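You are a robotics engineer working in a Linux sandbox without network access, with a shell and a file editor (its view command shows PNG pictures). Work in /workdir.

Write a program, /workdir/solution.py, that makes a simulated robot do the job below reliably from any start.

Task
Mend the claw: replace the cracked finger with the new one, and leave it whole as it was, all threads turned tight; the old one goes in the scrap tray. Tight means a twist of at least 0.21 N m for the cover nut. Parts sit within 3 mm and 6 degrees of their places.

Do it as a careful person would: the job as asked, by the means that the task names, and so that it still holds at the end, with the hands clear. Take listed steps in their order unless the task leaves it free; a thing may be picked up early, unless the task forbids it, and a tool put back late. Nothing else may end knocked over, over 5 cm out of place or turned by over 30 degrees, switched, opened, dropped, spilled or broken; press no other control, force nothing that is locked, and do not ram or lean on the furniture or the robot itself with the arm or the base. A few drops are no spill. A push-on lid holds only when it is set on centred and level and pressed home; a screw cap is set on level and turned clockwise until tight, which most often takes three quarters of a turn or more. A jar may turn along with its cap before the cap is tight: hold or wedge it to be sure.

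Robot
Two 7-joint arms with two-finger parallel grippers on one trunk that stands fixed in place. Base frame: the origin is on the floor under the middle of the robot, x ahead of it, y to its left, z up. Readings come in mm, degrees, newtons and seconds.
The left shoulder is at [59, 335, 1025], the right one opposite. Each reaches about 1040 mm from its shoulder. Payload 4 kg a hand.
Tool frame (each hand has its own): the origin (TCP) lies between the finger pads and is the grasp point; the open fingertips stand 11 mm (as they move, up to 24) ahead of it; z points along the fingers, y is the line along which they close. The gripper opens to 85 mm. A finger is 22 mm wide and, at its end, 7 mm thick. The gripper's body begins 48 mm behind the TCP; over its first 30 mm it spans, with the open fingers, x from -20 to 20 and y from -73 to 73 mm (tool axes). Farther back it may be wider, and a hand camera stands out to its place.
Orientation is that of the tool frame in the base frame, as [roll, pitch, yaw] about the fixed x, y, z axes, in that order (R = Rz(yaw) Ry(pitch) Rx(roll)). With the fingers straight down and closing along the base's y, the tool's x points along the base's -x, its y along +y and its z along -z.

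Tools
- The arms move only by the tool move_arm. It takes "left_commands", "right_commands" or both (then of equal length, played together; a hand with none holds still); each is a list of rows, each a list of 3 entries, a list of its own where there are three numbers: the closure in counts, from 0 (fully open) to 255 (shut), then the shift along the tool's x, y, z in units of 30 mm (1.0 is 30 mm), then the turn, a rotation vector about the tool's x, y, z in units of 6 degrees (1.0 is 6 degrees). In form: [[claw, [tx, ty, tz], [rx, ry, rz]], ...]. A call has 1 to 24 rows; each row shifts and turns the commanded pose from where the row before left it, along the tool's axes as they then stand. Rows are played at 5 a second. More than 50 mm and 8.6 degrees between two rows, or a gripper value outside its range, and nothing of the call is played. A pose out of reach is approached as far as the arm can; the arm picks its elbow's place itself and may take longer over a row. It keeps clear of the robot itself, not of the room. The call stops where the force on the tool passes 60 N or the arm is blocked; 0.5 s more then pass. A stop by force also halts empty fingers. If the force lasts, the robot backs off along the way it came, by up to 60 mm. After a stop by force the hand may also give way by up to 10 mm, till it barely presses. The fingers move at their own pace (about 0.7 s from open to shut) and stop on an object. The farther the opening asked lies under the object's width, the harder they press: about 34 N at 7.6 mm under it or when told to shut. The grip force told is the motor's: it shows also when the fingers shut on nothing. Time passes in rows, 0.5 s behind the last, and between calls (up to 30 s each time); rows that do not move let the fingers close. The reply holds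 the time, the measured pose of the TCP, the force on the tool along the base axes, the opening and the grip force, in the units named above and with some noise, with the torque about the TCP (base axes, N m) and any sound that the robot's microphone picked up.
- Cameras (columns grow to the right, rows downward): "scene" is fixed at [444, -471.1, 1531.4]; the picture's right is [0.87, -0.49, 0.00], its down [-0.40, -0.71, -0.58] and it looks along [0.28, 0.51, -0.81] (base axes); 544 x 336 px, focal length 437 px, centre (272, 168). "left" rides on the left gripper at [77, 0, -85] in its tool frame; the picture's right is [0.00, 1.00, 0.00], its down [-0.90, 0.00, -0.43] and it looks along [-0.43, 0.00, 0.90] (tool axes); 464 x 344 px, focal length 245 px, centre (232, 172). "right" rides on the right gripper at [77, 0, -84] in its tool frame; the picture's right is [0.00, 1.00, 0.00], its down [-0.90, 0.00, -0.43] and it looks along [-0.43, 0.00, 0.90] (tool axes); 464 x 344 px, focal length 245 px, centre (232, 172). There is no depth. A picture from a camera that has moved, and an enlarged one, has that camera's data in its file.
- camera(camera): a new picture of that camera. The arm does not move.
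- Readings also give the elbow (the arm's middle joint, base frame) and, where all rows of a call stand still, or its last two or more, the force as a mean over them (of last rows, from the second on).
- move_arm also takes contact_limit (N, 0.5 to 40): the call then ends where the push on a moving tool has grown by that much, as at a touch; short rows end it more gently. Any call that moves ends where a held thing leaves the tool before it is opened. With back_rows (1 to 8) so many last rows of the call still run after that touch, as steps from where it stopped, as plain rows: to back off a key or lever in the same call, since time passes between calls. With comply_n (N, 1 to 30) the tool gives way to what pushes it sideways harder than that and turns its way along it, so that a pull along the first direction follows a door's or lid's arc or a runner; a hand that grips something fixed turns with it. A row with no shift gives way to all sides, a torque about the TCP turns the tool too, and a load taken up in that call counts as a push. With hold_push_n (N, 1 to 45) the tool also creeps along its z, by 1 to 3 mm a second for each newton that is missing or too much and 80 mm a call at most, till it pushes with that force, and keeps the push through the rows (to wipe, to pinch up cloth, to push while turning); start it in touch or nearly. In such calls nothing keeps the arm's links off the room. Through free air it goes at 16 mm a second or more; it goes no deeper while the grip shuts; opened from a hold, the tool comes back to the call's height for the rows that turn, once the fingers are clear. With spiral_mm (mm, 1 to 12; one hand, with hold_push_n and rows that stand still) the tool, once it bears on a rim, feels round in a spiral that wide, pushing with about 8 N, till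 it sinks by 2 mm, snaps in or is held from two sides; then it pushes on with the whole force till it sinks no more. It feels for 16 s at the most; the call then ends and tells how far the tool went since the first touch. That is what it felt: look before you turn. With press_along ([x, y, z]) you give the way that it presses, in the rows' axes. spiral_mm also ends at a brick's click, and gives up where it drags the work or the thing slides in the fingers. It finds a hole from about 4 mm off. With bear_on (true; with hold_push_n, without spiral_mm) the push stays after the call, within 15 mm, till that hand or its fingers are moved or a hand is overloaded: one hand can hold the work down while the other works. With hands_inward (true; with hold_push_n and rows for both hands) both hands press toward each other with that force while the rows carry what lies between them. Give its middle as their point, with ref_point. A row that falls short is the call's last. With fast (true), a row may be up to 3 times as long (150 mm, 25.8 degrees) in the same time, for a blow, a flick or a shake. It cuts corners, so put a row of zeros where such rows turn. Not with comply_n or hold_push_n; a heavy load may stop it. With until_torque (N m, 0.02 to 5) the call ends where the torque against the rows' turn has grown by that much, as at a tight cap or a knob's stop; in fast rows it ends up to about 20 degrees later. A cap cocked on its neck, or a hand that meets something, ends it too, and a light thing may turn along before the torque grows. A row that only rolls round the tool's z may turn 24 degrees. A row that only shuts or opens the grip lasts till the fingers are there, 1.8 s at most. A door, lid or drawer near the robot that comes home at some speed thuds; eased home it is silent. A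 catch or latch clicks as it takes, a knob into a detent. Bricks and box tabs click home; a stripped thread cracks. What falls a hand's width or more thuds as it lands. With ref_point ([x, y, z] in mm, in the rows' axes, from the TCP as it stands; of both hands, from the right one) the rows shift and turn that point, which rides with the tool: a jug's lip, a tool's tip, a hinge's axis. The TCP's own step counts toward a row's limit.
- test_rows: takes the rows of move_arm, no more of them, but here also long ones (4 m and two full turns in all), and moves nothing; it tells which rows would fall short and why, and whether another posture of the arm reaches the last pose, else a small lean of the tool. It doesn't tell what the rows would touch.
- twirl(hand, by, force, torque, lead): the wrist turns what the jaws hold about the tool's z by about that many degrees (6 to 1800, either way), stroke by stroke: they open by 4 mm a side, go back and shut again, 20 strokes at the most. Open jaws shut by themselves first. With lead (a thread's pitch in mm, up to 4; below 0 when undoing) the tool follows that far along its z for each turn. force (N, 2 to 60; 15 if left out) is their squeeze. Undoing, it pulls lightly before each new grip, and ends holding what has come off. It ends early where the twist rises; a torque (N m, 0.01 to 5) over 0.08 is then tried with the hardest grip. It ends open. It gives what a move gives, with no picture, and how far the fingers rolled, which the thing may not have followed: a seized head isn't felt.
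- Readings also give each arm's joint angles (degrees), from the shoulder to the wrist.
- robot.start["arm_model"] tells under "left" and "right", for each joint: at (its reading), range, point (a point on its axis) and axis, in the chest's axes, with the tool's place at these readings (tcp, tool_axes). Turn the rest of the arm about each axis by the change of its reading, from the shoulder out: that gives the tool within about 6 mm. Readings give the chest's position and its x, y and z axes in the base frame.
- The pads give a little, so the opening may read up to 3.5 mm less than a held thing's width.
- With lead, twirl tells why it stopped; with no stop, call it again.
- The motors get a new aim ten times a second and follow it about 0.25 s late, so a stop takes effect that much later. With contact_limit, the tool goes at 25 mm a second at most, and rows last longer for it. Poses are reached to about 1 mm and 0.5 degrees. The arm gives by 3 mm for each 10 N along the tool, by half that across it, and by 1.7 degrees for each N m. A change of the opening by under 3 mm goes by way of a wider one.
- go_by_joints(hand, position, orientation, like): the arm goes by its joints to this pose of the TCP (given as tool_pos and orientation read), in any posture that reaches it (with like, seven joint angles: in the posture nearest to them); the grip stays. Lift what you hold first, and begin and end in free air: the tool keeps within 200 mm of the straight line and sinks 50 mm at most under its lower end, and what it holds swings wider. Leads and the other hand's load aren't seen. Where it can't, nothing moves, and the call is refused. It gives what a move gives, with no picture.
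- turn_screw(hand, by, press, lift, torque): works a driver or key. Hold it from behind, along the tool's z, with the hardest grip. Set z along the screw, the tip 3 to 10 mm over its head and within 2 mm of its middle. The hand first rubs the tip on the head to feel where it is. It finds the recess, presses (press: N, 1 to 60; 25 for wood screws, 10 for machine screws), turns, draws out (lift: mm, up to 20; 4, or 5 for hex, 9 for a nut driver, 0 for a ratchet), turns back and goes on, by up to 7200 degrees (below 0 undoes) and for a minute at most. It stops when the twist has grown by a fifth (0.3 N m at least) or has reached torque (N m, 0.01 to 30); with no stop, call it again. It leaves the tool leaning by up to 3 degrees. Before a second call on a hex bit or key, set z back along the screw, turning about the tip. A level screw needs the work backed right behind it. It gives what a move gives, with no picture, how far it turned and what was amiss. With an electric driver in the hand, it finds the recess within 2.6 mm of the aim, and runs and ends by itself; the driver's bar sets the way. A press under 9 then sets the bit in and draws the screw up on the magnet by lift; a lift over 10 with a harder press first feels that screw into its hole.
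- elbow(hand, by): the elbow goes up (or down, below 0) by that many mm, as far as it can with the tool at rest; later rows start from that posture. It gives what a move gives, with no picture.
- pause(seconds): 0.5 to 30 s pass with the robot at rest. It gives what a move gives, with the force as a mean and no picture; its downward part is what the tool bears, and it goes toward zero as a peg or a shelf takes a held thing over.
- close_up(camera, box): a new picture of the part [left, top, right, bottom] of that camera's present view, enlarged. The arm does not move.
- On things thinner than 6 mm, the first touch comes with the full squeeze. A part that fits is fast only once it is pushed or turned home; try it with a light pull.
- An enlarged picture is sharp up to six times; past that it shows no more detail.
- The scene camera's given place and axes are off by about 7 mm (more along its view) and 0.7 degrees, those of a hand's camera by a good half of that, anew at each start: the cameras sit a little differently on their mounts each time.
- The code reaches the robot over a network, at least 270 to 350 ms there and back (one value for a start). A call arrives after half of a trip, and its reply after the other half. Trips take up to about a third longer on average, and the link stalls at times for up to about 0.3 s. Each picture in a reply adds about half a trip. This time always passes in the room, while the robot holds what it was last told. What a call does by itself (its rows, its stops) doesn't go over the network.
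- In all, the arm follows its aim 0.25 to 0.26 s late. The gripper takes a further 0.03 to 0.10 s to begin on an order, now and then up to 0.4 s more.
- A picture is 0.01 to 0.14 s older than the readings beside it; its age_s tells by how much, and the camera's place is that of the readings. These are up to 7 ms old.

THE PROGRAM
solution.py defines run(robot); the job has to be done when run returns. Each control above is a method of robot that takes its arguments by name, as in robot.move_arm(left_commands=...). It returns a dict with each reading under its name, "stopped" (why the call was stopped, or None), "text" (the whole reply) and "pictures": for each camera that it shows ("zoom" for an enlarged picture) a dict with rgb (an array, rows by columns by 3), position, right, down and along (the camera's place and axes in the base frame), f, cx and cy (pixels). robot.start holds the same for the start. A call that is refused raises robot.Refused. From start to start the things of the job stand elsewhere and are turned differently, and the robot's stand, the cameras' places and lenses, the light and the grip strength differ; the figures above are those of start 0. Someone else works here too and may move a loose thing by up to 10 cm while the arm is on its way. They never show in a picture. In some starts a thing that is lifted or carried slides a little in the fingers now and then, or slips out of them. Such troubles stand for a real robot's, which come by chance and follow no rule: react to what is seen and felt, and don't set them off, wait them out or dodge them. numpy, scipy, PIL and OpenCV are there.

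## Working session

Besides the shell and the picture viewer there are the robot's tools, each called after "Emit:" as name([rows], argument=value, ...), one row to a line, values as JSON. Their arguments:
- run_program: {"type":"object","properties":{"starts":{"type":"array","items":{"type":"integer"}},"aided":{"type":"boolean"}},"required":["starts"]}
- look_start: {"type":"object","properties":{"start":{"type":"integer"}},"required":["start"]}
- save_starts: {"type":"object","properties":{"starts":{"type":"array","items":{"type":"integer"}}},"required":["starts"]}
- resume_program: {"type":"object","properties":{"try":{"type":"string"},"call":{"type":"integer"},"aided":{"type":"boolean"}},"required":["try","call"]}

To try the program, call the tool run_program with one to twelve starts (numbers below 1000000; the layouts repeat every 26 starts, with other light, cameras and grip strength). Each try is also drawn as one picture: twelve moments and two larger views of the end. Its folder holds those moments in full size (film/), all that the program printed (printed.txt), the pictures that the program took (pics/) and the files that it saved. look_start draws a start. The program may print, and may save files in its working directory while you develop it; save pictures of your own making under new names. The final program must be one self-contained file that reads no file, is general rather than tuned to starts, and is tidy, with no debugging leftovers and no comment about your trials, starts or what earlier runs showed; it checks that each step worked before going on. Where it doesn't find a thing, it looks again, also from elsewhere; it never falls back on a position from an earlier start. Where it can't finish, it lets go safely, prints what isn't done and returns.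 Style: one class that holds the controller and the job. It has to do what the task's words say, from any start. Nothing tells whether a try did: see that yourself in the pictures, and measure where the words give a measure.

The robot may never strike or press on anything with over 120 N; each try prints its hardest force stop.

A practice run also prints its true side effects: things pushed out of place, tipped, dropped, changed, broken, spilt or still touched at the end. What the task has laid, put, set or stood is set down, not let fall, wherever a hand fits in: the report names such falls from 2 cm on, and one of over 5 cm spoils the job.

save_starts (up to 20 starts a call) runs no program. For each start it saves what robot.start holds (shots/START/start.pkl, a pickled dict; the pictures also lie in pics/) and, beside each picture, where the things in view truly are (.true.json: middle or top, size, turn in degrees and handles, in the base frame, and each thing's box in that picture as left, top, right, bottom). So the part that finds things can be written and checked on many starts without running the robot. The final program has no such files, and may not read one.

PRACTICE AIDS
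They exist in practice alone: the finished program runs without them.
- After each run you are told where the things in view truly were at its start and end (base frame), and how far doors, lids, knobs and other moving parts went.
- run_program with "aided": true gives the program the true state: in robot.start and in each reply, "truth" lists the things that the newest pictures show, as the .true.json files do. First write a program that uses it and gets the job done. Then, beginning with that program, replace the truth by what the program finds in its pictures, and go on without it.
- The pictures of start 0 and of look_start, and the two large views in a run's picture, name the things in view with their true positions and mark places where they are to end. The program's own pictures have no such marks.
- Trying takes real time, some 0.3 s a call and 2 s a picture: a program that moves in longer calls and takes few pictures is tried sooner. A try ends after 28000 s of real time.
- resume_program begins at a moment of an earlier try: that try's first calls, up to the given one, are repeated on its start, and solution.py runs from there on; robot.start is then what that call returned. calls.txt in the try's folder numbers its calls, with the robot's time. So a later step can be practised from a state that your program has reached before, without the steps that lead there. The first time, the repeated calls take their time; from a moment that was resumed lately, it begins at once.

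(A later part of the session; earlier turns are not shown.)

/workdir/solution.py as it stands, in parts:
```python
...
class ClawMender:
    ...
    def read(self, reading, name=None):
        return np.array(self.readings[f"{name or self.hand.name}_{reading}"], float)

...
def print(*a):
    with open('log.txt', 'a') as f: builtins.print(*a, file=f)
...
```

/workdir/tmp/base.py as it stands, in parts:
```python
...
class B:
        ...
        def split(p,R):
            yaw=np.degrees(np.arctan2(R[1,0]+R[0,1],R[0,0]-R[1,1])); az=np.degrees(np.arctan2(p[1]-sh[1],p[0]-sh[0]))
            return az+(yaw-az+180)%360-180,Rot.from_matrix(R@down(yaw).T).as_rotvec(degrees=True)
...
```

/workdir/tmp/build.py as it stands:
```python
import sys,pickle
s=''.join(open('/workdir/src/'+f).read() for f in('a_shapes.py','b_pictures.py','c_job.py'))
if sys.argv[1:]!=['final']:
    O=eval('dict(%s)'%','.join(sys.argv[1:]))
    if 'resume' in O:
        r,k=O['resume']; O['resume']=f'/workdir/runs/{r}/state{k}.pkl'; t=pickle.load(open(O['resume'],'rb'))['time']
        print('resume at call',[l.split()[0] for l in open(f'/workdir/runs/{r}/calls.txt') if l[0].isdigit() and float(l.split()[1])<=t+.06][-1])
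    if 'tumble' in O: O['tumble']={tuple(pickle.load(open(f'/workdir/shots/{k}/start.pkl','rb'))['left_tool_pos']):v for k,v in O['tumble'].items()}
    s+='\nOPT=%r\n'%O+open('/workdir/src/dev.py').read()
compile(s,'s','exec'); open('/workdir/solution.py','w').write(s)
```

```bash
cd /workdir && sed -n 501,990p src/c_job.py
```

```text
        point, axis, width = part.pinches[0]
        yaw = bearing((self.hand.claw if part.round else pose)[:3, :3] @ axis)
        grips = [raised(downward(*moved(pose, point), yaw + turn), tip_depth(width) - 5) for turn in (90, -90)]
        return min(grips, key=lambda tool: abs(self.wrist_turn(tool)))

    @staticmethod
    def squaring(part, hold, pinch):
        """The turn, in the tool's axes, that the shutting jaws give a part."""
        axis = hold[1, :3] * (1, 1, 0) if part.round and not pinch.axis[2] else np.array(pinch.axis)
        axis = unit(hold[:3, :3] @ axis)
        turn = np.cross(axis * np.sign(axis[1]), (0, 1, 0))
        return unit(turn) * np.degrees(np.arcsin(min(norm(turn), 1)))

    def possible_grips(self, part):
        """Tool poses that would take the part as it lies, each with its pinch and its drawback."""
        pose = self.hand.claw @ part.pose
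        if not part.round:
            axes = [(pinch, pose[:3, :3] @ pinch.axis) for pinch in part.pinches]
            ways = [(pinch, bearing(axis) + turn) for pinch, axis in axes for turn in (90, -90)
                    if abs(axis[2]) < 0.8]
        elif tilt_of(pose) < 20:
            ways = [(part.pinches[0], yaw) for yaw in range(0, 360, 15)]
        else:
            ways = [(part.pinches[quarter % 2], bearing(pose[:3, 2]) + 90 * quarter + turn)
                    for quarter in range(4) for turn in (0, 15, -15, 30, -30)]
        for (pinch, yaw), pitch, roll in product(ways, (0, -12, -25, 12, 25, 40, 55), (0, 12, -12, 24, -24)):
            tool = downward(*moved(pose, pinch.point), yaw) @ pose_of(ry=pitch) @ pose_of(rx=roll)
            hold = inv(tool) @ pose
            askew = np.sin(np.radians(norm(self.squaring(part, hold, pinch))))
            cost = (0.3 * abs(pitch) + 0.3 * abs(roll) + 60 * askew + self.release_lean(part, hold)[1]
                    + 0.02 * abs(self.wrist_turn(tool)) + norm(np.subtract(pinch.point, part.handle))
                    + 25 * (len(part.ends) == 1 and hold[0, 0] < 0))
            for depth in (5, 2, -1):
                reach_in = depth + askew * pinch.width / 2 - tip_depth(pinch.width)
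                yield tool @ pose_of(z=reach_in), pinch, cost + 0.5 * (5 - depth) ** 2

    def choose_grip(self, part):
        """The best tool pose and pinch for taking the part, clear of everything around it."""
        claw = self.hand.claw
        if self.on_post(part):
            return self.fitting_grip(part, claw @ part.pose), part.pinches[0]
        matter = cKDTree(np.vstack([moved(pose, body.bulk[::3]) for body, pose in self.others(None)]))
        strange = ~self.bare & (relief(self.others(None)) == 0)
        clouds = {pinch.width: np.vstack([gripper_cloud(pinch.width + 12), pad_cloud(pinch.width + 6)])
                  for pinch in part.pinches}
        best, least = None, 800
        for tool, pinch, cost in sorted(self.possible_grips(part), key=lambda grip: grip[2]):
            if cost > least:
                break
            points = moved(inv(claw) @ tool, clouds[pinch.width])
            points = points[points[:, 2] < 150]
            gaps = matter.query(points, distance_upper_bound=10)[0]
            cost += (5 * (gaps < 2.2).sum() + 0.03 * (gaps < 10).sum() + 40 * max(0, 1.5 - points[:, 2].min())
                     + 10 * strange[cells_of(points)].mean()
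                     + 40 * sum(norm(step_of(inv(tool) @ tried)) < 15 for tried in self.tried_grips))
            if cost < least and self.can_reach(tool):
                best, least = (tool, pinch), cost
        if best is None:
            part.sure = False
            raise RuntimeError(f"the fingers cannot get at the {part.name}")
        return best

    def choose_place(self, part):
        """A tool pose that stands the held part on a bare piece of the table."""
        claw, hand = self.hand.claw, self.hand
        heights = relief(self.others(part))
        room = ndimage.distance_transform_edt(self.bare & (heights == 0)) * MAP_PITCH
        around = widened(heights, 12)
        lean = self.release_lean(part, self.hold)[0]
        load = moved(self.hold, part.body.points[::8])
        cloud = np.vstack([load, gripper_cloud(self.pinch.width + 14)[::3]])
        spots = MAP[::5, ::5][room[::5, ::5] > 15]
        places, here = moved(claw, spots), moved(part.pose, part.handle)
        far = np.max([norm((places - arm.shoulder)[:, :2], axis=1) for arm in (hand, part.owner)], 0)
        burden = (0.1 * norm((spots - here)[:, :2], axis=1) + 0.25 * np.maximum(far - 630, 0)
                  + 0.3 * np.maximum(spots[:, 0] - 40, 0))
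        outward = np.array([bearing(place - part.owner.shoulder) for place in places])
        options = []
        for turn in range(-135, 136, 15):
            tool = downward(0, 0, 0, self.azimuth(claw[:3, 3]) + turn) @ pose_of(ry=lean)
            tool = raised(tool, -lowest(part.body, tool @ self.hold))
            points = moved(tool, cloud) @ claw[:3, :3]
            cells = cells_of(spots[:, None] + points)
            clear = room[cells][:, points[:, 2] < 40].min(1)
            costs = (burden - 2 * np.minimum(clear, 35) + 100 * (around[cells] > points[:, 2] + 1).any(1)
                     + 0.05 * abs(turn - self.wrist_turn(hand.aim)) + 0.005 * abs(lean * turn))
            if part is self.new:
                costs += 100 * (np.abs(wrap(bearing((tool @ self.hold)[:3, 0]) - outward)) > 135)
            options += [(costs[i], pose_of(*places[i]) @ tool) for i in np.argsort(costs)[:30:6]]
        for _, tool in sorted(options, key=lambda option: option[0]):
            if self.can_reach(tool):
                return tool
        raise RuntimeError(f"there is no room to put the {part.name} down")

    def place_in_tray(self, finger):
        """A tool pose that lays the held finger along the tray's floor."""
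        tool = downward(0, 0, 0) @ pose_of(ry=self.release_lean(finger, self.hold)[0])
        pose = tool @ self.hold
        tool = pose_of(*-moved(pose, finger.body.middle)[:2], TRAY_FLOOR - lowest(finger.body, pose)) @ tool
        options = []
        for x, y, turn in product(range(-45, 46, 15), (-15, 0, 15), (0, 180)):
            place = self.hand.claw @ self.tray.pose @ pose_of(x, y, rz=turn) @ tool
            options.append((np.hypot(x, y) + 10 * max(0, 10 - self.spare_reach(self.cruising(place)))
                            + abs(self.wrist_turn(place)), place))
        return min(options, key=lambda option: option[0])[1]

    # ------------------------------------------------------------ handling

    def seize(self, part, pinch):
        """Shuts the jaws and checks by their opening that they hold the part."""
        self.jaws(0)
        if abs(self.read("gripper_width") - pinch.width) > 3.5:
            part.sure = False
            raise RuntimeError(f"the fingers missed the {part.name}")
        hold = inv(self.tool()) @ self.hand.claw @ part.pose
        self.hold = turned(hold, *self.squaring(part, hold, pinch), about=moved(hold, pinch.point))
        self.held, self.pinch = part, pinch

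    def reach_for(self, part, grip, pinch):
        """Comes down beside or over the part and then in along the fingers."""
        ready = grip @ pose_of(z=-25)
        self.travel(ready, pinch.width + 12)
        way = self.path(self.hand.aim, ready, 5) + self.path(ready, grip, 5)[1:]
        touched = self.play(steps_along(way), contact_limit=TOUCH)
        if norm((self.tool() - grip)[:3, 3]) > (3.5 if touched else 6):
            part.sure = False
            raise RuntimeError(f"something is in the way of the {part.name}")

    def pick(self, part):
        """Takes the part up. Tells whether it is held squarely, as fitting it requires."""
        if not part.sure:
            self.hunt(part)
        if self.on_post(part):
            part.pose = upright(part.pose)
        point, level = moved(part.pose, part.handle), part.pose[2, 2] > 0.9999
        self.use(self.hand_for(point, part.owner))
        if level:
            self.hover(moved(self.hand.claw, point), 75, yaw_of(self.choose_grip(part)[0]))
            if not self.confirm(part):
                raise RuntimeError(f"the {part.name} is not where it was")
        elif norm(point[:2]) < 150:
            for finger in filter(self.on_post, (self.blue, self.new)):
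                self.swing_of(finger)
        grip, pinch = self.choose_grip(part)
        self.tried_grips.append(grip)
        self.reach_for(part, grip, pinch)
        self.seize(part, pinch)
        square = level and tilt_of(grip) < 1 and pinch is part.pinches[0] and self.confirm(part)
        if square:
            self.hold = inv(self.tool()) @ self.hand.claw @ part.pose
        part.sure = square
        self.lift(part)
        self.tried_grips.clear()
        return square and self.hand is part.owner and (part is not self.new or self.hold[0, 0] > 0)

    def lift(self, part):
        """Lifts the held part off its post or the table, drawing it out from under the claw."""
        mounted = self.on_post(part)
        for _ in range(4):
            start = self.hand.aim
            if self.feel_to(raised(start, part.entry + 6 if mounted else 45), limit=12 if mounted else 6) < 4:
                return
            away = heading(bearing(moved(part.pose, part.body.middle))) * (0 if mounted else 20)
            self.move(raised(start, 2), 5, contact_limit=12)
            self.move(pose_of(*self.hand.claw[:3, :3] @ away) @ self.hand.aim, 5, contact_limit=12)
        self.let_go()
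        part.sure = False
        raise RuntimeError(f"the {part.name} is stuck")

    def set_down(self, part, place, floor=0.0):
        """Lowers the held part until it bears on what is under it, and lets it go."""
        self.travel(place)
        touched = self.feel_to(at_height(place, self.hand.claw[2, 3] + 10)) > 2
        if not touched or self.tool()[2, 3] > place[2, 3] + 12:
            raise RuntimeError(f"the place for the {part.name} is not free")
        self.let_go()
        part.sure = part.sure and part.pose[2, 2] > 0.999 and abs(part.pose[2, 3] - floor) < 5
        if part.sure:
            part.pose = at_height(upright(part.pose), floor)
        self.rise()

    def park(self):
        """Stands the held part on the table, the right way up if it can."""
        part = self.held
        central = norm(np.subtract(self.pinch.point, part.handle)) < 25
        if self.hold[2, 2] > -0.3 and central and (part is self.cover or part is self.new and self.hold[0, 0] > 0):
            self.turn_over(part)
        place = self.choose_place(part)
        try:
            self.set_down(part, place)
        finally:
            if self.held:
                self.bare &= ~map_round(moved(inv(self.hand.claw), place[:3, 3]), 40)

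    def turn_over(self, part):
        """The other hand takes the held part by its end and rolls it upright for a new grip."""
        hand, claw = self.hand, self.hand.claw
        helper, = (other for other in self.hands if other is not hand)
        spot = min((moved(claw, (-60, y, 140)) for y in (-150, 150)),
                   key=lambda spot: abs(norm(spot - helper.shoulder) - 800))
        outward = bearing(spot - helper.shoulder)
        self.travel(downward(*spot, outward) @ pose_of(ry=self.release_lean(part, self.hold)[0]))
        end = min(moved(claw @ part.pose, part.ends), key=lambda end: norm(end - helper.shoulder))
        level = downward(*end, outward) @ pose_of(ry=90) @ pose_of(z=-12)
        roll = -bearing(level[:3, :3].T @ (claw @ part.pose)[:3, 2])
        grip, aside = level @ pose_of(rz=np.copysign(90, roll) - roll), level @ pose_of(40, 0, -70, ry=-5)
        try:
            with self.working_with(helper):
                helper.closure = counts(50)
                self.unwind_to(aside)
                self.sweep_to(grip @ pose_of(z=-70))
                self.move(grip, 5, contact_limit=TOUCH)
                self.jaws(0)
                if not self.is_at(grip) or self.read("gripper_width") < 2:
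                    raise RuntimeError(f"the other hand missed the {part.name}")
            self.let_go()
            self.move(raised(hand.aim, 65), 15)
            with self.working_with(helper):
                self.sweep([pose_of(rz=angle) for angle in np.linspace(0, roll, 13)])
            part.pose = upright(inv(claw) @ grip @ pose_of(rz=roll) @ inv(grip) @ claw @ part.pose)
            self.move(raised(self.fitting_grip(part, claw @ part.pose), 55))
            self.confirm(part)
            self.jaws(40)
            self.feel_to(self.fitting_grip(part, claw @ part.pose))
            self.seize(part, part.pinches[0])
        finally:
            part.sure = False
            with self.working_with(helper):
                self.jaws(50)
                self.move(helper.aim @ pose_of(z=-70), 15)
                self.sweep_to(aside)
                self.unwind_to(helper.home)

    def slide_on(self, part):
        """Lowers the held part over its post, feeling for the hole and for the teeth if need be."""
        seat = self.hand.claw @ part.seat
        goal = seat @ inv(self.hold)
        if part.round:
            goal = turned(goal, rz=yaw_of(self.fitting_grip(part, seat)) - yaw_of(goal), about=seat[:3, 3])
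        self.travel(goal)
        self.move(raised(goal, part.entry + 12))
        wiggles, spirals = [3, -6, 9], [3, 4, 6]
        while True:
            self.feel_to(at_height(self.hand.aim, goal[2, 3] - 4), 3)
            gap = self.tool()[2, 3] - goal[2, 3]
            if gap < THREAD_LENGTH + 3:
                break
            if gap > part.entry - 3 and spirals:
                self.play([np.zeros(6)] * 2, hold_push_n=TOUCH, spiral_mm=spirals.pop(0))
            elif gap <= part.entry - 3 and wiggles:
                eased = pose_of(*0.2 * self.read("contact_force")[:2], 1.5) @ self.tool()
                self.move(turned(eased, rz=wiggles.pop(0), about=seat[:3, 3]), contact_limit=15)
            else:
                raise RuntimeError(f"the {part.name} does not go on")
        if part.body is NUT and gap < THREAD_LENGTH - 5:
            self.hold = self.hold @ FLIP
            self.rise()
            raise RuntimeError("the nut is upside down")

    def swing_of(self, finger):
        """How far a finger on its axle is turned from its place, as it is seen now or was last."""
        claw = self.hand.claw
        self.hover(moved(claw, (-60, 0, 0)), 125, bearing(claw[:3, 0]))
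        view = self.look(moved(claw @ finger.seat, finger.body.middle), 75)
        poses = np.array([finger.seat @ pose_of(rz=angle) for angle in np.arange(-40, 40.1, 0.5)])
        scores = rate([view], finger.body, claw @ poses, 1.0)
        finger.sure = scores.max() > 0.12
        if finger.sure:
            finger.pose = poses[scores.argmax()]
        return bearing(finger.pose[:3, 0])

    def straighten(self, finger):
        """Turns a finger on its axle back to its place, should it have been pushed aside."""
        for _ in range(4):
            swing = self.swing_of(finger)
            if not finger.sure:
                raise RuntimeError(f"the {finger.name} is not on its axle")
            if abs(swing) < 2.5:
                return
            grip, pinch = self.choose_grip(finger)
            self.reach_for(finger, grip, pinch)
            self.seize(finger, pinch)
            self.move(self.hand.claw @ finger.seat @ inv(self.hold), 3, contact_limit=15)
            self.let_go()
        raise RuntimeError(f"the {finger.name} does not turn to its place")

    def grip_nut(self, nut, lift, side):
        """Takes a nut that stands about lift mm above its seat, with the wrist at one end of its range."""
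        nut.pose = raised(nut.seat, np.clip(lift, 0, THREAD_LENGTH))
        centre = self.fitting_grip(nut, self.hand.claw @ nut.pose)[:3, 3]
        grip = downward(*centre, self.azimuth(centre) + side * STROKE / 2)
        if norm((grip - self.hand.aim)[:3, 3]) > 10:
            self.reach_for(nut, grip, nut.pinches[0])
        else:
            self.roll(self.wrist_turn(self.hand.aim) - side * STROKE / 2)
            self.move(grip)
        self.seize(nut, nut.pinches[0])

    def comes_off(self):
        """Pulls lightly at the held part."""
        return self.feel_to(raised(self.hand.aim, 10), 3, 5) < 3

    def unscrew(self, nut):
        for lift in nut.pose[2, 3] - NUT_Z + RISE * np.arange(14):
            self.grip_nut(nut, lift, -1)
            self.roll(-STROKE, THREAD_PITCH)
            if lift > THREAD_LENGTH - 2.5 and self.comes_off():
                return
            self.let_go()
        raise RuntimeError("the nut does not come off")

    def twist(self):
        """The mean twist with which the held nut resists being tightened."""
        readings = [self.read("torque")[2]]
        while len(readings) < 4 and np.mean(readings) > TIGHT - 0.05:
            self.call("pause", seconds=0.5)
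            readings.append(self.read("torque")[2])
        return np.mean(readings)

    def screw_down(self, nut):
        for lift in THREAD_LENGTH - RISE * np.arange(16):
            self.grip_nut(nut, lift, 1)
            if self.roll(STROKE, THREAD_PITCH, until_torque=0.16):
                for _ in range(min(20, int((self.wrist_turn(self.hand.aim) + STROKE / 2) / 4))):
                    self.roll(4)
                    if self.twist() > TIGHT:
                        self.let_go()
                        return
            self.let_go()
        raise RuntimeError("the nut does not get tight")

    # ------------------------------------------------------------ the steps

    def survey(self):
        for self.hand in self.hands:
            self.roll(-self.hand.senses[-1] * self.read("joint angles")[-1] / 2)
            self.go_home()
        claw = self.sighted = self.find_claw()
        points = [moved(claw, (*at, 0)) for at in ((0, 150), (0, -150))]
        for hand in self.hands:
            if any(hand is min(self.hands, key=lambda arm: norm(at - arm.shoulder)) for at in points):
                self.use(hand)
                hand.claw = claw
                self.measure_claw()
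        self.hunt(self.tray)
        self.hunt(self.new)
        for part in self.things[:-1]:
            part.owner = self.nearest_hand(moved(part.seat, part.handle))
        for part in (self.cover, self.collar, self.new):
            part.owner = self.hand_for(moved(part.seat, part.handle), self.nearest_hand(self.new.pose[:3, 3]))
        self.old.owner = self.nearest_hand(self.tray.pose[:3, 3])

    def take_off(self, part):
        if not part.sure:
            self.hunt(part)
        if part.body is NUT and self.on_post(part):
            self.use(part.owner)
            self.unscrew(part)
        else:
            self.pick(part)
        self.park()

    def scrap(self, finger):
        self.pick(finger)
        if self.hand is not finger.owner:
            self.park()
            self.pick(finger)
        self.travel(self.place_in_tray(finger))
        if not self.confirm(self.tray):
            self.hunt(self.tray)
        self.set_down(finger, self.place_in_tray(finger), TRAY_FLOOR)
        if not self.seen_in_tray(finger):
            raise RuntimeError("the cracked finger is not in the tray")

    def seen_in_tray(self, finger):
        self.use(finger.owner)
        self.hover(moved(self.hand.claw @ finger.pose, finger.body.middle), 150, yaw_of(self.hand.aim))
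        if not self.confirm(finger):
            self.hunt(self.tray)
            self.hunt(finger)
        points = moved(finger.pose, finger.body.points)
        return self.floor_under(finger, points).all() and points[:, 2].max() < 30

    def check_tray(self):
        if not self.seen_in_tray(self.old):
            self.scrap(self.old)

    def put_on(self, part):
        for _ in range(5):
            if self.pick(part):
                self.slide_on(part)
                self.let_go()
                part.pose = raised(part.seat, THREAD_LENGTH if part.body is NUT else 0)
                return
            self.park()
        raise RuntimeError(f"the {part.name} cannot be taken squarely")

    def check_height(self, part):
        """Feels whether a nut or the cover's grip block stands as high as on the whole claw."""
        part.sure = abs(self.height_at((*moved(part.seat, part.handle)[:2], TOP_Z)) - TOP_Z) < 2
        if not part.sure:
            raise RuntimeError(f"the {part.name} does not sit right")

    def fit_finger(self):
        """Puts the new finger on so that it meshes with the blue one as its mirror image."""
        if not self.new.sure:
            self.take_off(self.new)
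        self.straighten(self.blue)
        self.put_on(self.new)
        self.straighten(self.new)
        if abs(self.swing_of(self.blue)) > 10:
            self.take_off(self.new)
            raise RuntimeError("the fingers mesh a tooth apart")
        self.straighten(self.blue)

    def fit_collar(self):
        self.put_on(self.collar)
        self.hover(moved(self.hand.claw @ self.collar.seat, self.collar.handle), 75, yaw_of(self.hand.aim))
        if not (self.confirm(self.collar) and self.on_post(self.collar)):
            self.collar.sure = False
            raise RuntimeError("the collar does not sit right")

    def fit_cover(self):
        self.put_on(self.cover)
        self.check_height(self.cover)

    def fit_nut(self, nut):
        if not nut.sure:
            self.hunt(nut)
        if self.on_post(nut):
            self.take_off(nut)
        self.put_on(nut)
        self.screw_down(nut)
        nut.pose = nut.seat
        self.check_height(nut)

    def make_safe(self):
        """Stands a held part on the table, or else opens the jaws a little, and lifts the hand."""
        if self.held and (self.held is self.blue or self.on_post(self.held) and not self.comes_off()):
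            self.let_go()
        if self.held:
            self.rise()
            self.park()
        elif self.hand.closure == counts(0):
            self.let_go()
        if self.hand.claw is not None:
            self.rise()

    def attempt(self, step, *arguments, tries=8):
        """Does a step, and after a setback makes things safe and does it again."""
        for number in range(tries):
            try:
                if number:
                    self.make_safe()
                step(*arguments)
                return True
            except (RuntimeError, self.robot.Refused) as setback:
                print(f"Setback: {setback}.")
        return False

    def mend(self):
        first, second = self.nuts
        steps = [("find the claw, the tray and the new finger", self.survey),
                 ("take the first nut off", self.take_off, first),
                 ("take the second nut off", self.take_off, second),
                 ("take the cover off", self.take_off, self.cover),
                 ("take the collar off", self.take_off, self.collar),
                 ("put the cracked finger in the tray", self.scrap, self.old),
                 ("fit the new finger", self.fit_finger),
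                 ("put the collar back", self.fit_collar),
                 ("put the cover back", self.fit_cover),
                 ("tighten the second nut", self.fit_nut, second),
                 ("tighten the first nut", self.fit_nut, first),
                 ("check the new finger", self.straighten, self.new),
                 ("check the blue finger", self.straighten, self.blue),
                 ("check the tray", self.check_tray)]
        while steps and self.attempt(*steps[0][1:]):
            del steps[0]
        self.attempt(self.make_safe, tries=3)
        self.attempt(self.go_home, tries=2)
        print("Not done: " + "; ".join(step[0] for step in steps) + "." if steps else "The claw is mended.")


def run(robot):
    ClawMender(robot).mend()
```

```bash
cd /workdir && ls runs/024_start27; cat tmp/lg.sh tmp/lg2.sh; cat runs/024_start27/printed.txt | head; cat src/dev.py
```

```text
calls.txt
film
film.png
log.txt
pics
printed.txt
solution.py
state1.pkl
state10.pkl
state11.pkl
state12.pkl
state13.pkl
state14.pkl
state15.pkl
state16.pkl
state2.pkl
state3.pkl
state4.pkl
state5.pkl
state6.pkl
state7.pkl
state8.pkl
state9.pkl
v001.pkl
v002.pkl
v003.pkl
v004.pkl
v005.pkl
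v006.pkl
v007.pkl
v008.pkl
v009.pkl
v010.pkl
v011.pkl
v012.pkl
v013.pkl
v014.pkl
v015.pkl
v016.pkl
v017.pkl
v018.pkl
v019.pkl
v020.pkl
v021.pkl
v022.pkl
v023.pkl
v024.pkl
v025.pkl
v026.pkl
v027.pkl
v028.pkl
v029.pkl
v030.pkl
v031.pkl
v032.pkl
v033.pkl
v034.pkl
v035.pkl
v036.pkl
v037.pkl
v038.pkl
v039.pkl
v040.pkl
v041.pkl
#!/bin/bash
# compact log: lg.sh run [from-step] [to-step]
awk -v a=${2:-1} -v b=${3:-99} '/^== step/{k=$3} k>=a&&k<=b' /workdir/runs/$1/log.txt | awk '/^      look/{v=$2;next} {print $0 (($1=="search")?" " v:"")}' | sed -e 's/^ *//; s/ t0\.0)/)/g; s/ cpu [0-9.]*//; s/ [0-9.]*s v/ v/; s/  */ /g; s/search //; s/score //; s/stopped in row [0-9]* ([a-z ]*): //; s/; the commanded.*//' | grep -v "mean force\|^twist.*-> 0\.[012]"
#!/bin/bash
/workdir/tmp/lg.sh "$@" | grep -v "^[A-Z_]* 1 \|comes_off\|stops so far\|hardest press\|^confirm.*-> 1.0" | sed -E 's/([0-9])\.[0-9]([^0-9])/\1\2/g; s/ w 8[45]//; s/TRUE off //; s/cracked finger/old/; s/new finger/new/; s/ out of the fingers//' | awk '/^[A-Z_]+ 2 /{s=s" "$(NF-1); v=$NF; next} /^examine/{print $0, "S" s, v; s=""; next} /^choose_grip/{g=$0; next} {if(g!=""){print g; g=""}; print}' | grep -v "slipped" | cut -c1-150


# ======== development only
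import pickle, time, traceback, builtins, os
np.set_printoptions(precision=1, suppress=True, linewidth=200)
def print(*a):
    with open('log.txt', 'a') as f: builtins.print(*a, file=f)
def fmt(p): return '(%.1f %.1f %.1f y%.1f t%.1f)' % (*p[:3, 3], bearing(p[:3, 0]), np.degrees(np.arccos(np.clip(p[2, 2], -1, 1))))
TRUE = {'nut': 'cover nut', 'cover': 'claw cover', 'collar': 'brass collar', 'tray': 'scrap tray'}
_search = search
def search(views, body, *a, **k):
    t = time.process_time(); r = _search(views, body, *a, **k)
    name = [n for n, v in globals().items() if v is body][0]
    c = Dev.me.hand.claw
    if not (len(a) > 5): print('      search', name, len(views), fmt(r[0] if c is None or body is WHOLE_CLAW else inv(c) @ r[0]), 'score %.2f' % r[1], '%.1fs' % (time.process_time() - t))
    return r
class Dev(ClawMender):
    def __init__(s, robot):
        Dev.me = s; s.n = 0; s.truth = {}; s.done = 0; s.skip = 0; s.rng = np.random.default_rng(int(abs(robot.start['left_tool_pos'][0] * 10)) + OPT.get('seed', 0)); s.drops = 0
        if 'resume' in OPT:
            start = robot.start; st = pickle.load(open(OPT['resume'], 'rb'))
            super().__init__(SimpleNamespace(start=pickle.load(open('/workdir/shots/0/start.pkl', 'rb'))))
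            s.robot, s.readings = robot, start; s.restore(st); s.skip = st['done']; s.call('pause', seconds=0.5)
        else: super().__init__(robot)
    def state(s):
        return dict(sighted=s.sighted, mounts=s.mounts, hands=s.hands, hand=s.hand.name, bare=None if s.bare is None else np.packbits(s.bare), done=s.done, time=s.readings['time_s'],
                    things=[{k: (v.name if k == 'owner' and v else v) for k, v in vars(t).items() if k in ('pose', 'sure', 'owner', 'lift')} for t in s.things])
    def restore(s, st):
        s.sighted = st['sighted']; s.mounts, s.hands = st['mounts'], st['hands']; H = {h.name: h for h in s.hands}; s.hand = H[st['hand']]
        s.bare = None if st['bare'] is None else np.unpackbits(st['bare'])[:MAP[..., 0].size].reshape(MAP.shape[:2]) > 0
        for t, d in zip(s.things, st['things']):
            vars(t).update(d)
            if d.get('owner'): t.owner = H[d['owner']]
    def call(s, control, **k):
        r = super().call(control, **k); s.last = r
        if control == 'move_arm' and not r['stopped'] and 'hold_push_n' not in k:
            aim = s.hand.aim; rows = k[s.hand.name + '_commands']
            for row in rows: aim = aim @ pose_of(*np.multiply(row[1], 30), *np.multiply(row[2], 6))
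            e = step_of(inv(aim) @ s.tool())
            if np.abs(e).max() > OPT.get('err', 2):
                print('      ERR', r['time_s'], e, 'rows', len(rows), 'tot', step_of(inv(s.hand.aim) @ aim), [x for x in k if 'comm' not in x])
                if False: r = super().call('pause', seconds=1); print('         after pause', step_of(inv(aim) @ s.tool()))
        if s.sighted is not None and 'left_elbow' in r:
            v = moved(inv(s.sighted), r['left_elbow'])[1]
            if v > getattr(s, 'vmax', 400) + 10: s.vmax = v; print('      ELBOW', round(v), r['time_s'], control)
        if control == 'go_by_joints': print('      JOINTS', s.read('joint angles').round(), np.round(k['like']))
        for l in r['text'].split('\n'):
            if not l.startswith(('left_', 'right_', 'chest', 'time_s')) and 'joints allow' not in l and control in ('move_arm', 'pause', 'go_by_joints') and 'as much as was asked' not in l: print('      !', l[:170])
        if OPT.get('verbose') and control == 'move_arm': print('        ', r['time_s'], fmt(inv(s.hand.claw if s.hand.claw is not None else np.eye(4)) @ s.tool()), s.read('contact_force'), s.read('torque')[2], s.read('gripper_width'), [x for x in k if 'comm' not in x], bool(r['stopped']))
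        return r
    def best_fit(s, thing, views, wanted):
        r = super().best_fit(thing, views, wanted); print('      search FIT', len(views), r[0] is not None and fmt(r[0]), 'score %.2f' % r[1]); return r
    def look(s, point=None, radius=0.0, camera=None):
        v = super().look(point, radius, camera); s.n += 1
        p = dict(list(s.last['pictures'].values())[0]); p['rgb'] = cv2.imencode('.png', p['rgb'])[1]; cam = camera or s.hand.name
        pickle.dump(dict(pic=p, cam=cam, tool=v.tool, width=0 if cam == 'scene' else s.read('gripper_width', cam), state=s.state(), truth=s.last.get('truth'), point=point), open('v%03d.pkl' % s.n, 'wb'))
        print('      look v%03d' % s.n, cam, 'wide' if point is None else 'zoom'); return v
    def play(s, steps, **o):
        steps = np.array(steps, float)
        if s.held and s.held.pose[2, 3] < 110 and not o and len(steps) > 2 and norm(steps[:, :2].sum(0)) > 20 and s.drops < OPT.get('drops', 0) and s.rng.random() < OPT.get('p', .3) and any(n in s.held.name for n in OPT.get('only', [''])):
            k = s.rng.integers(0, len(steps)); k and super().play(steps[:k]); s.drops += 1; print('  INJECTED DROP', s.held.name, fmt(s.held.pose))
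            R = s.rows(list(steps[k:k + 4]) + [np.zeros(6)] * 3)
            for row in list(R.values())[0][2:]: row[0] = counts(s.pinch.width + 8)
            s.call('move_arm', **R); s.hand.aim = s.tool(); return super().play([np.zeros(6)] * 4)
        return super().play(steps, **o)
    def attempt(s, step, *a, **k):
        s.done += 1
        if s.done <= s.skip: return True
        if s.done > OPT.get('until', 99): return False
        print('== step', s.done, 't', s.readings['time_s'])
        if OPT.get('drops') and not k: k = dict(tries=9); s.drops = 0
        r = super().attempt(step, *a, **k)
        pickle.dump(s.state(), open('state%d.pkl' % s.done, 'wb'))
        if r and 'script' in OPT: exec(open(OPT['script']).read(), dict(globals(), s=s)); return False
        if r and 'tumble' in OPT:
            plan = OPT['tumble'][min(OPT['tumble'], key=lambda x: norm(np.subtract(x, s.robot.start['left_tool_pos'])))]
            for name, n in plan.get(s.done, ()):
                for i in range(n):
                    part = s.nuts[name == 'nut'] if name.startswith('nut') else getattr(s, name)
                    if not (ClawMender.attempt(s, s.tumble, part, tries=2) and ClawMender.attempt(s, s.fix, part, tries=4)): print('  GAVE UP'); return False
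                ClawMender.attempt(s, s.make_safe, tries=2)
            return s.done < max(plan)
        return r
    def fix(s, part):
        if part is s.old: return s.scrap(part)
        if part.round: s.put_on(part); s.rise(); return print('  FIXED')
        for _ in range(5):
            if s.pick(part): return print('  FIXED')
            s.park()
        raise RuntimeError('not square')
    def tumble(s, part):
        if not s.held: s.pick(part)
        a = s.rng.uniform(60, 300); r = s.rng.uniform(15, 70); seat = s.hand.claw @ pose_of(*heading(a) * r) @ part.seat
        s.travel(turned(s.fitting_grip(part, seat), rz=s.rng.uniform(-30, 30)))
        print('  INJECTED DROP', part.name, fmt(part.pose)); s.let_go(); part.sure = False; s.call('pause', seconds=1)
def traced(name):
    f = getattr(ClawMender, name)
    def g(s, *a, **k):
        t = time.process_time(); r = f(s, *a, **k); x = a[0] if a and hasattr(a[0], 'body') else None; c = s.hand.claw
        full = r
        if name == 'choose_grip': r = r[0]
        out = [name, s.hand.name[0], x.name if x else '', 't%.0f' % s.readings['time_s']]
        if isinstance(r, np.ndarray) and r.shape == (4, 4): out += ['->', fmt(r if c is None else inv(c) @ r), 'cpu %.1f' % (time.process_time() - t)]
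        elif r is not None: out += ['->', round(float(r), 2)]
        if x and x.pose is not None and not name.startswith('choose'): out += [fmt(x.pose), 'w', s.read('gripper_width')]
        if name == 'measure_claw': out += [fmt(c), step_of(s.mounts[s.hand.name].error)]
        if name == 'slide_on': out += ['F', s.read('contact_force')]
        if x and x.pose is not None and s.last.get('truth') and not name.startswith('choose'):
            m = moved(c @ x.pose, x.body.middle); T = [t for t in s.last['truth'] if t['name'] == TRUE.get(x.name, x.name)]
            if T: t = min(T, key=lambda t: norm(t['centre'] - m)); out += ['TRUE off', t['centre'] - m, 'y', round(wrap(t['yaw'] + 90 - bearing(c[:3, 0]))), 't', t['tilt']]
        if name == 'choose_grip': out += [[p is full[1] for p in x.pinches].index(True)]
        print('  ', *out); return full
    setattr(Dev, name, g)
for n in 'find_claw measure_claw height_at confirm examine choose_grip choose_place pick set_down slide_on swing_of comes_off twist screw_down turn_over'.split():
    if hasattr(ClawMender, n): traced(n)
def run(robot):
    try: Dev(robot).mend()
    except Exception: print(traceback.format_exc()[-900:])
```

```bash
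cd /workdir && for d in runs/024_*; do echo "== $d: $(grep -c Setback $d/log.txt) setbacks; elbow $(grep ELBOW $d/log.txt | tail -1 | awk '{print $2}'); twist $(grep -B1 '  screw_down' $d/log.txt | grep -o 'twist.*' | awk '{print $NF}' | xargs) $(grep 'twist' $d/log.txt | awk '$NF>0.3{print $NF}' | xargs); $(tail -3 $d/log.txt | grep -i 'mended\|not done')"; grep Setback $d/log.txt | cut -c1-110; grep "swing_of" $d/log.txt | tail -2 | cut -c1-70; done
```

```text
== runs/024_start27: 0 setbacks; elbow ; twist 0.42 0.36 0.42 0.33 0.36; The claw is mended.
   swing_of l new finger t801 -> 0.5 (0.0 20.0 24.0 y0.5 t0.0) w 85.3 
   swing_of l blue finger t802 -> 0.0 (0.0 -20.0 24.0 y0.0 t0.0) w 85.
== runs/024_start29: 1 setbacks; elbow ; twist 0.36 0.36 0.36 0.36; The claw is mended.
Setback: the cover is not where it was.
   swing_of l new finger t980 -> 0.0 (0.0 20.0 24.0 y0.0 t0.0) w 84.6 
   swing_of l blue finger t982 -> -0.5 (0.0 -20.0 24.0 y-0.5 t0.0) w 8
== runs/024_start30: 1 setbacks; elbow ; twist 0.34 0.49 0.34 0.31 0.49; The claw is mended.
Setback: the fingers missed the cover.
   swing_of l new finger t900 -> -0.5 (0.0 20.0 24.0 y-0.5 t0.0) w 84.
   swing_of l blue finger t902 -> 0.0 (0.0 -20.0 24.0 y0.0 t0.0) w 84.
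== runs/024_start32: 0 setbacks; elbow ; twist 0.36 0.37 0.32 0.36 0.37; The claw is mended.
   swing_of l new finger t909 -> 1.0 (0.0 20.0 24.0 y1.0 t0.0) w 85.2 
   swing_of l blue finger t911 -> -0.5 (0.0 -20.0 24.0 y-0.5 t0.0) w 8
== runs/024_start35: 2 setbacks; elbow ; twist 0.37 0.41 0.37 0.41; The claw is mended.
Setback: the nut slipped out of the fingers.
Setback: the cover slipped out of the fingers.
   swing_of l new finger t1096 -> 0.0 (0.0 20.0 24.0 y0.0 t0.0) w 85.0
   swing_of l blue finger t1098 -> 0.0 (0.0 -20.0 24.0 y0.0 t0.0) w 85
== runs/024_start36: 0 setbacks; elbow ; twist 0.34 0.38 0.34 0.31 0.38; The claw is mended.
   swing_of l new finger t804 -> -0.5 (0.0 20.0 24.0 y-0.5 t0.0) w 84.
   swing_of l blue finger t806 -> 0.0 (0.0 -20.0 24.0 y0.0 t0.0) w 84.
== runs/024_start38: 0 setbacks; elbow ; twist 0.44 0.37 0.33 0.44 0.31 0.37; The claw is mended.
   swing_of l new finger t927 -> 0.0 (0.0 20.0 24.0 y0.0 t0.0) w 84.6 
   swing_of l blue finger t929 -> 0.0 (0.0 -20.0 24.0 y0.0 t0.0) w 84.
== runs/024_start39: 0 setbacks; elbow ; twist 0.49 0.52 0.49 0.52; The claw is mended.
   swing_of l new finger t941 -> -0.5 (0.0 20.0 24.0 y-0.5 t0.0) w 84.
   swing_of l blue finger t943 -> -0.5 (0.0 -20.0 24.0 y-0.5 t0.0) w 8
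== runs/024_start47: 0 setbacks; elbow ; twist 0.41 0.47 0.31 0.32 0.41 0.32 0.31 0.47; The claw is mended.
   swing_of l new finger t941 -> -1.0 (0.0 20.0 24.0 y-1.0 t0.0) w 84.
   swing_of l blue finger t942 -> 0.5 (0.0 -20.0 24.0 y0.5 t0.0) w 84.
== runs/024_start49: 0 setbacks; elbow ; twist 0.47 0.36 0.47 0.36; The claw is mended.
   swing_of l new finger t850 -> 2.0 (0.0 20.0 24.0 y2.0 t0.0) w 85.2 
   swing_of l blue finger t852 -> -0.5 (0.0 -20.0 24.0 y-0.5 t0.0) w 8
== runs/024_start50: 0 setbacks; elbow ; twist 0.47 0.47 0.47 0.47; The claw is mended.
   swing_of l new finger t975 -> 0.5 (0.0 20.0 24.0 y0.5 t0.0) w 85.3 
   swing_of l blue finger t977 -> 0.0 (0.0 -20.0 24.0 y0.0 t0.0) w 85.
== runs/024_start51: 2 setbacks; elbow ; twist 0.34 0.34 0.34 0.34; The claw is mended.
Setback: the cover slipped out of the fingers.
Setback: the fingers missed the new finger.
   swing_of l new finger t1028 -> 0.0 (0.0 20.0 24.0 y0.0 t0.0) w 84.9
   swing_of l blue finger t1030 -> 0.0 (0.0 -20.0 24.0 y0.0 t0.0) w 84
```

```bash
cd /workdir && python tmp/build.py final && python - <<'E'
import ast,re
s=open('solution.py').read()
t=ast.parse(s)
names=[n.name for n in ast.walk(t) if isinstance(n,ast.FunctionDef)]
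for n in t.body:
    if isinstance(n,ast.Assign):
        for x in ast.walk(n.targets[0]):
            if isinstance(x,ast.Name): names.append(x.id)
    if isinstance(n,(ast.Import,ast.ImportFrom)):
        names+= [a.asname or a.name for a in n.names]
for n in names:
    if len(re.findall(r'\b'+n+r'\b',s))<2: print('unused',n)
for i,l in enumerate(s.split('\n')):
    if len(l)>110: print(i+1,len(l),l)
print(len(s.split('\n')))
print([l for l in s.split('\n') if '#' in l])
E
python -m pyflakes solution.py
```

```text
unused run
unused __init__
311 118         shaded = ramp(b / r, 0.93, 1.02) * ramp(strength, 0.25, 0.15) * ramp(abs(top / view.light - 0.58), 0.25, 0.18)
684 114         self.nuts = [make_part("nut", NUT, (*at, NUT_Z), STUD_TOP, NUT_PINCHES, (0, 50, 90, 180)) for at in STUDS]
801 112             return 250 if self.sighted is None else ELBOW_ROOM - moved(inv(self.sighted), self.read("elbow"))[1]
873 115         stoop = bearing((wrist[2], norm(wrist[:2]))) - bearing(hand.upper * heading(0) + hand.fore * heading(bend))
874 111         posture = [hand.senses[0] * bearing(wrist), stoop, 0, bend, 0, 180 - tilt_of(target) - stoop - bend, 0]
985 112         hand.claw = refine(views, WHOLE_CLAW, hand.claw, (20, 20, 20, 0, 0, 10), (), (3, 2, 1.5, 1, 0.7), mount)
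1051 117             seen = max(len(uncovered(view, body, pose, others)) / len(uncovered(view, body, pose)) for view in views)
1129 118         if norm((wrist - self.hand.shoulder)[:2]) < 300 or (moved(inv(self.hand.claw), wrist)[:2] > WRIST_ROOM).any():
1138 111         grips = [raised(downward(*moved(pose, point), yaw + turn), tip_depth(width) - 5) for turn in (90, -90)]
1321 115         if self.hold[2, 2] > -0.3 and central and (part is self.cover or part is self.new and self.hold[0, 0] > 0):
1621
['# ---------------------------------------------------------------- poses', '# ---------------------------------------------------------------- shapes', '# ---------------------------------------------------------------- the gripper', '# ---------------------------------------------------------------- pictures', "# ---------------------------------------------------------------- the table, in the claw's frame", '# ---------------------------------------------------------------- the job', '# Where the jaws can take a part: a point, the line along which they close, and the thickness', '# there. The first of each list is the grip for fitting the part.', '    # ------------------------------------------------------------ the robot', '    # ------------------------------------------------------------ looking', '    # ------------------------------------------------------------ planning', '    # ------------------------------------------------------------ handling', '    # ------------------------------------------------------------ the steps']
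python3.13: No module named pyflakes
```

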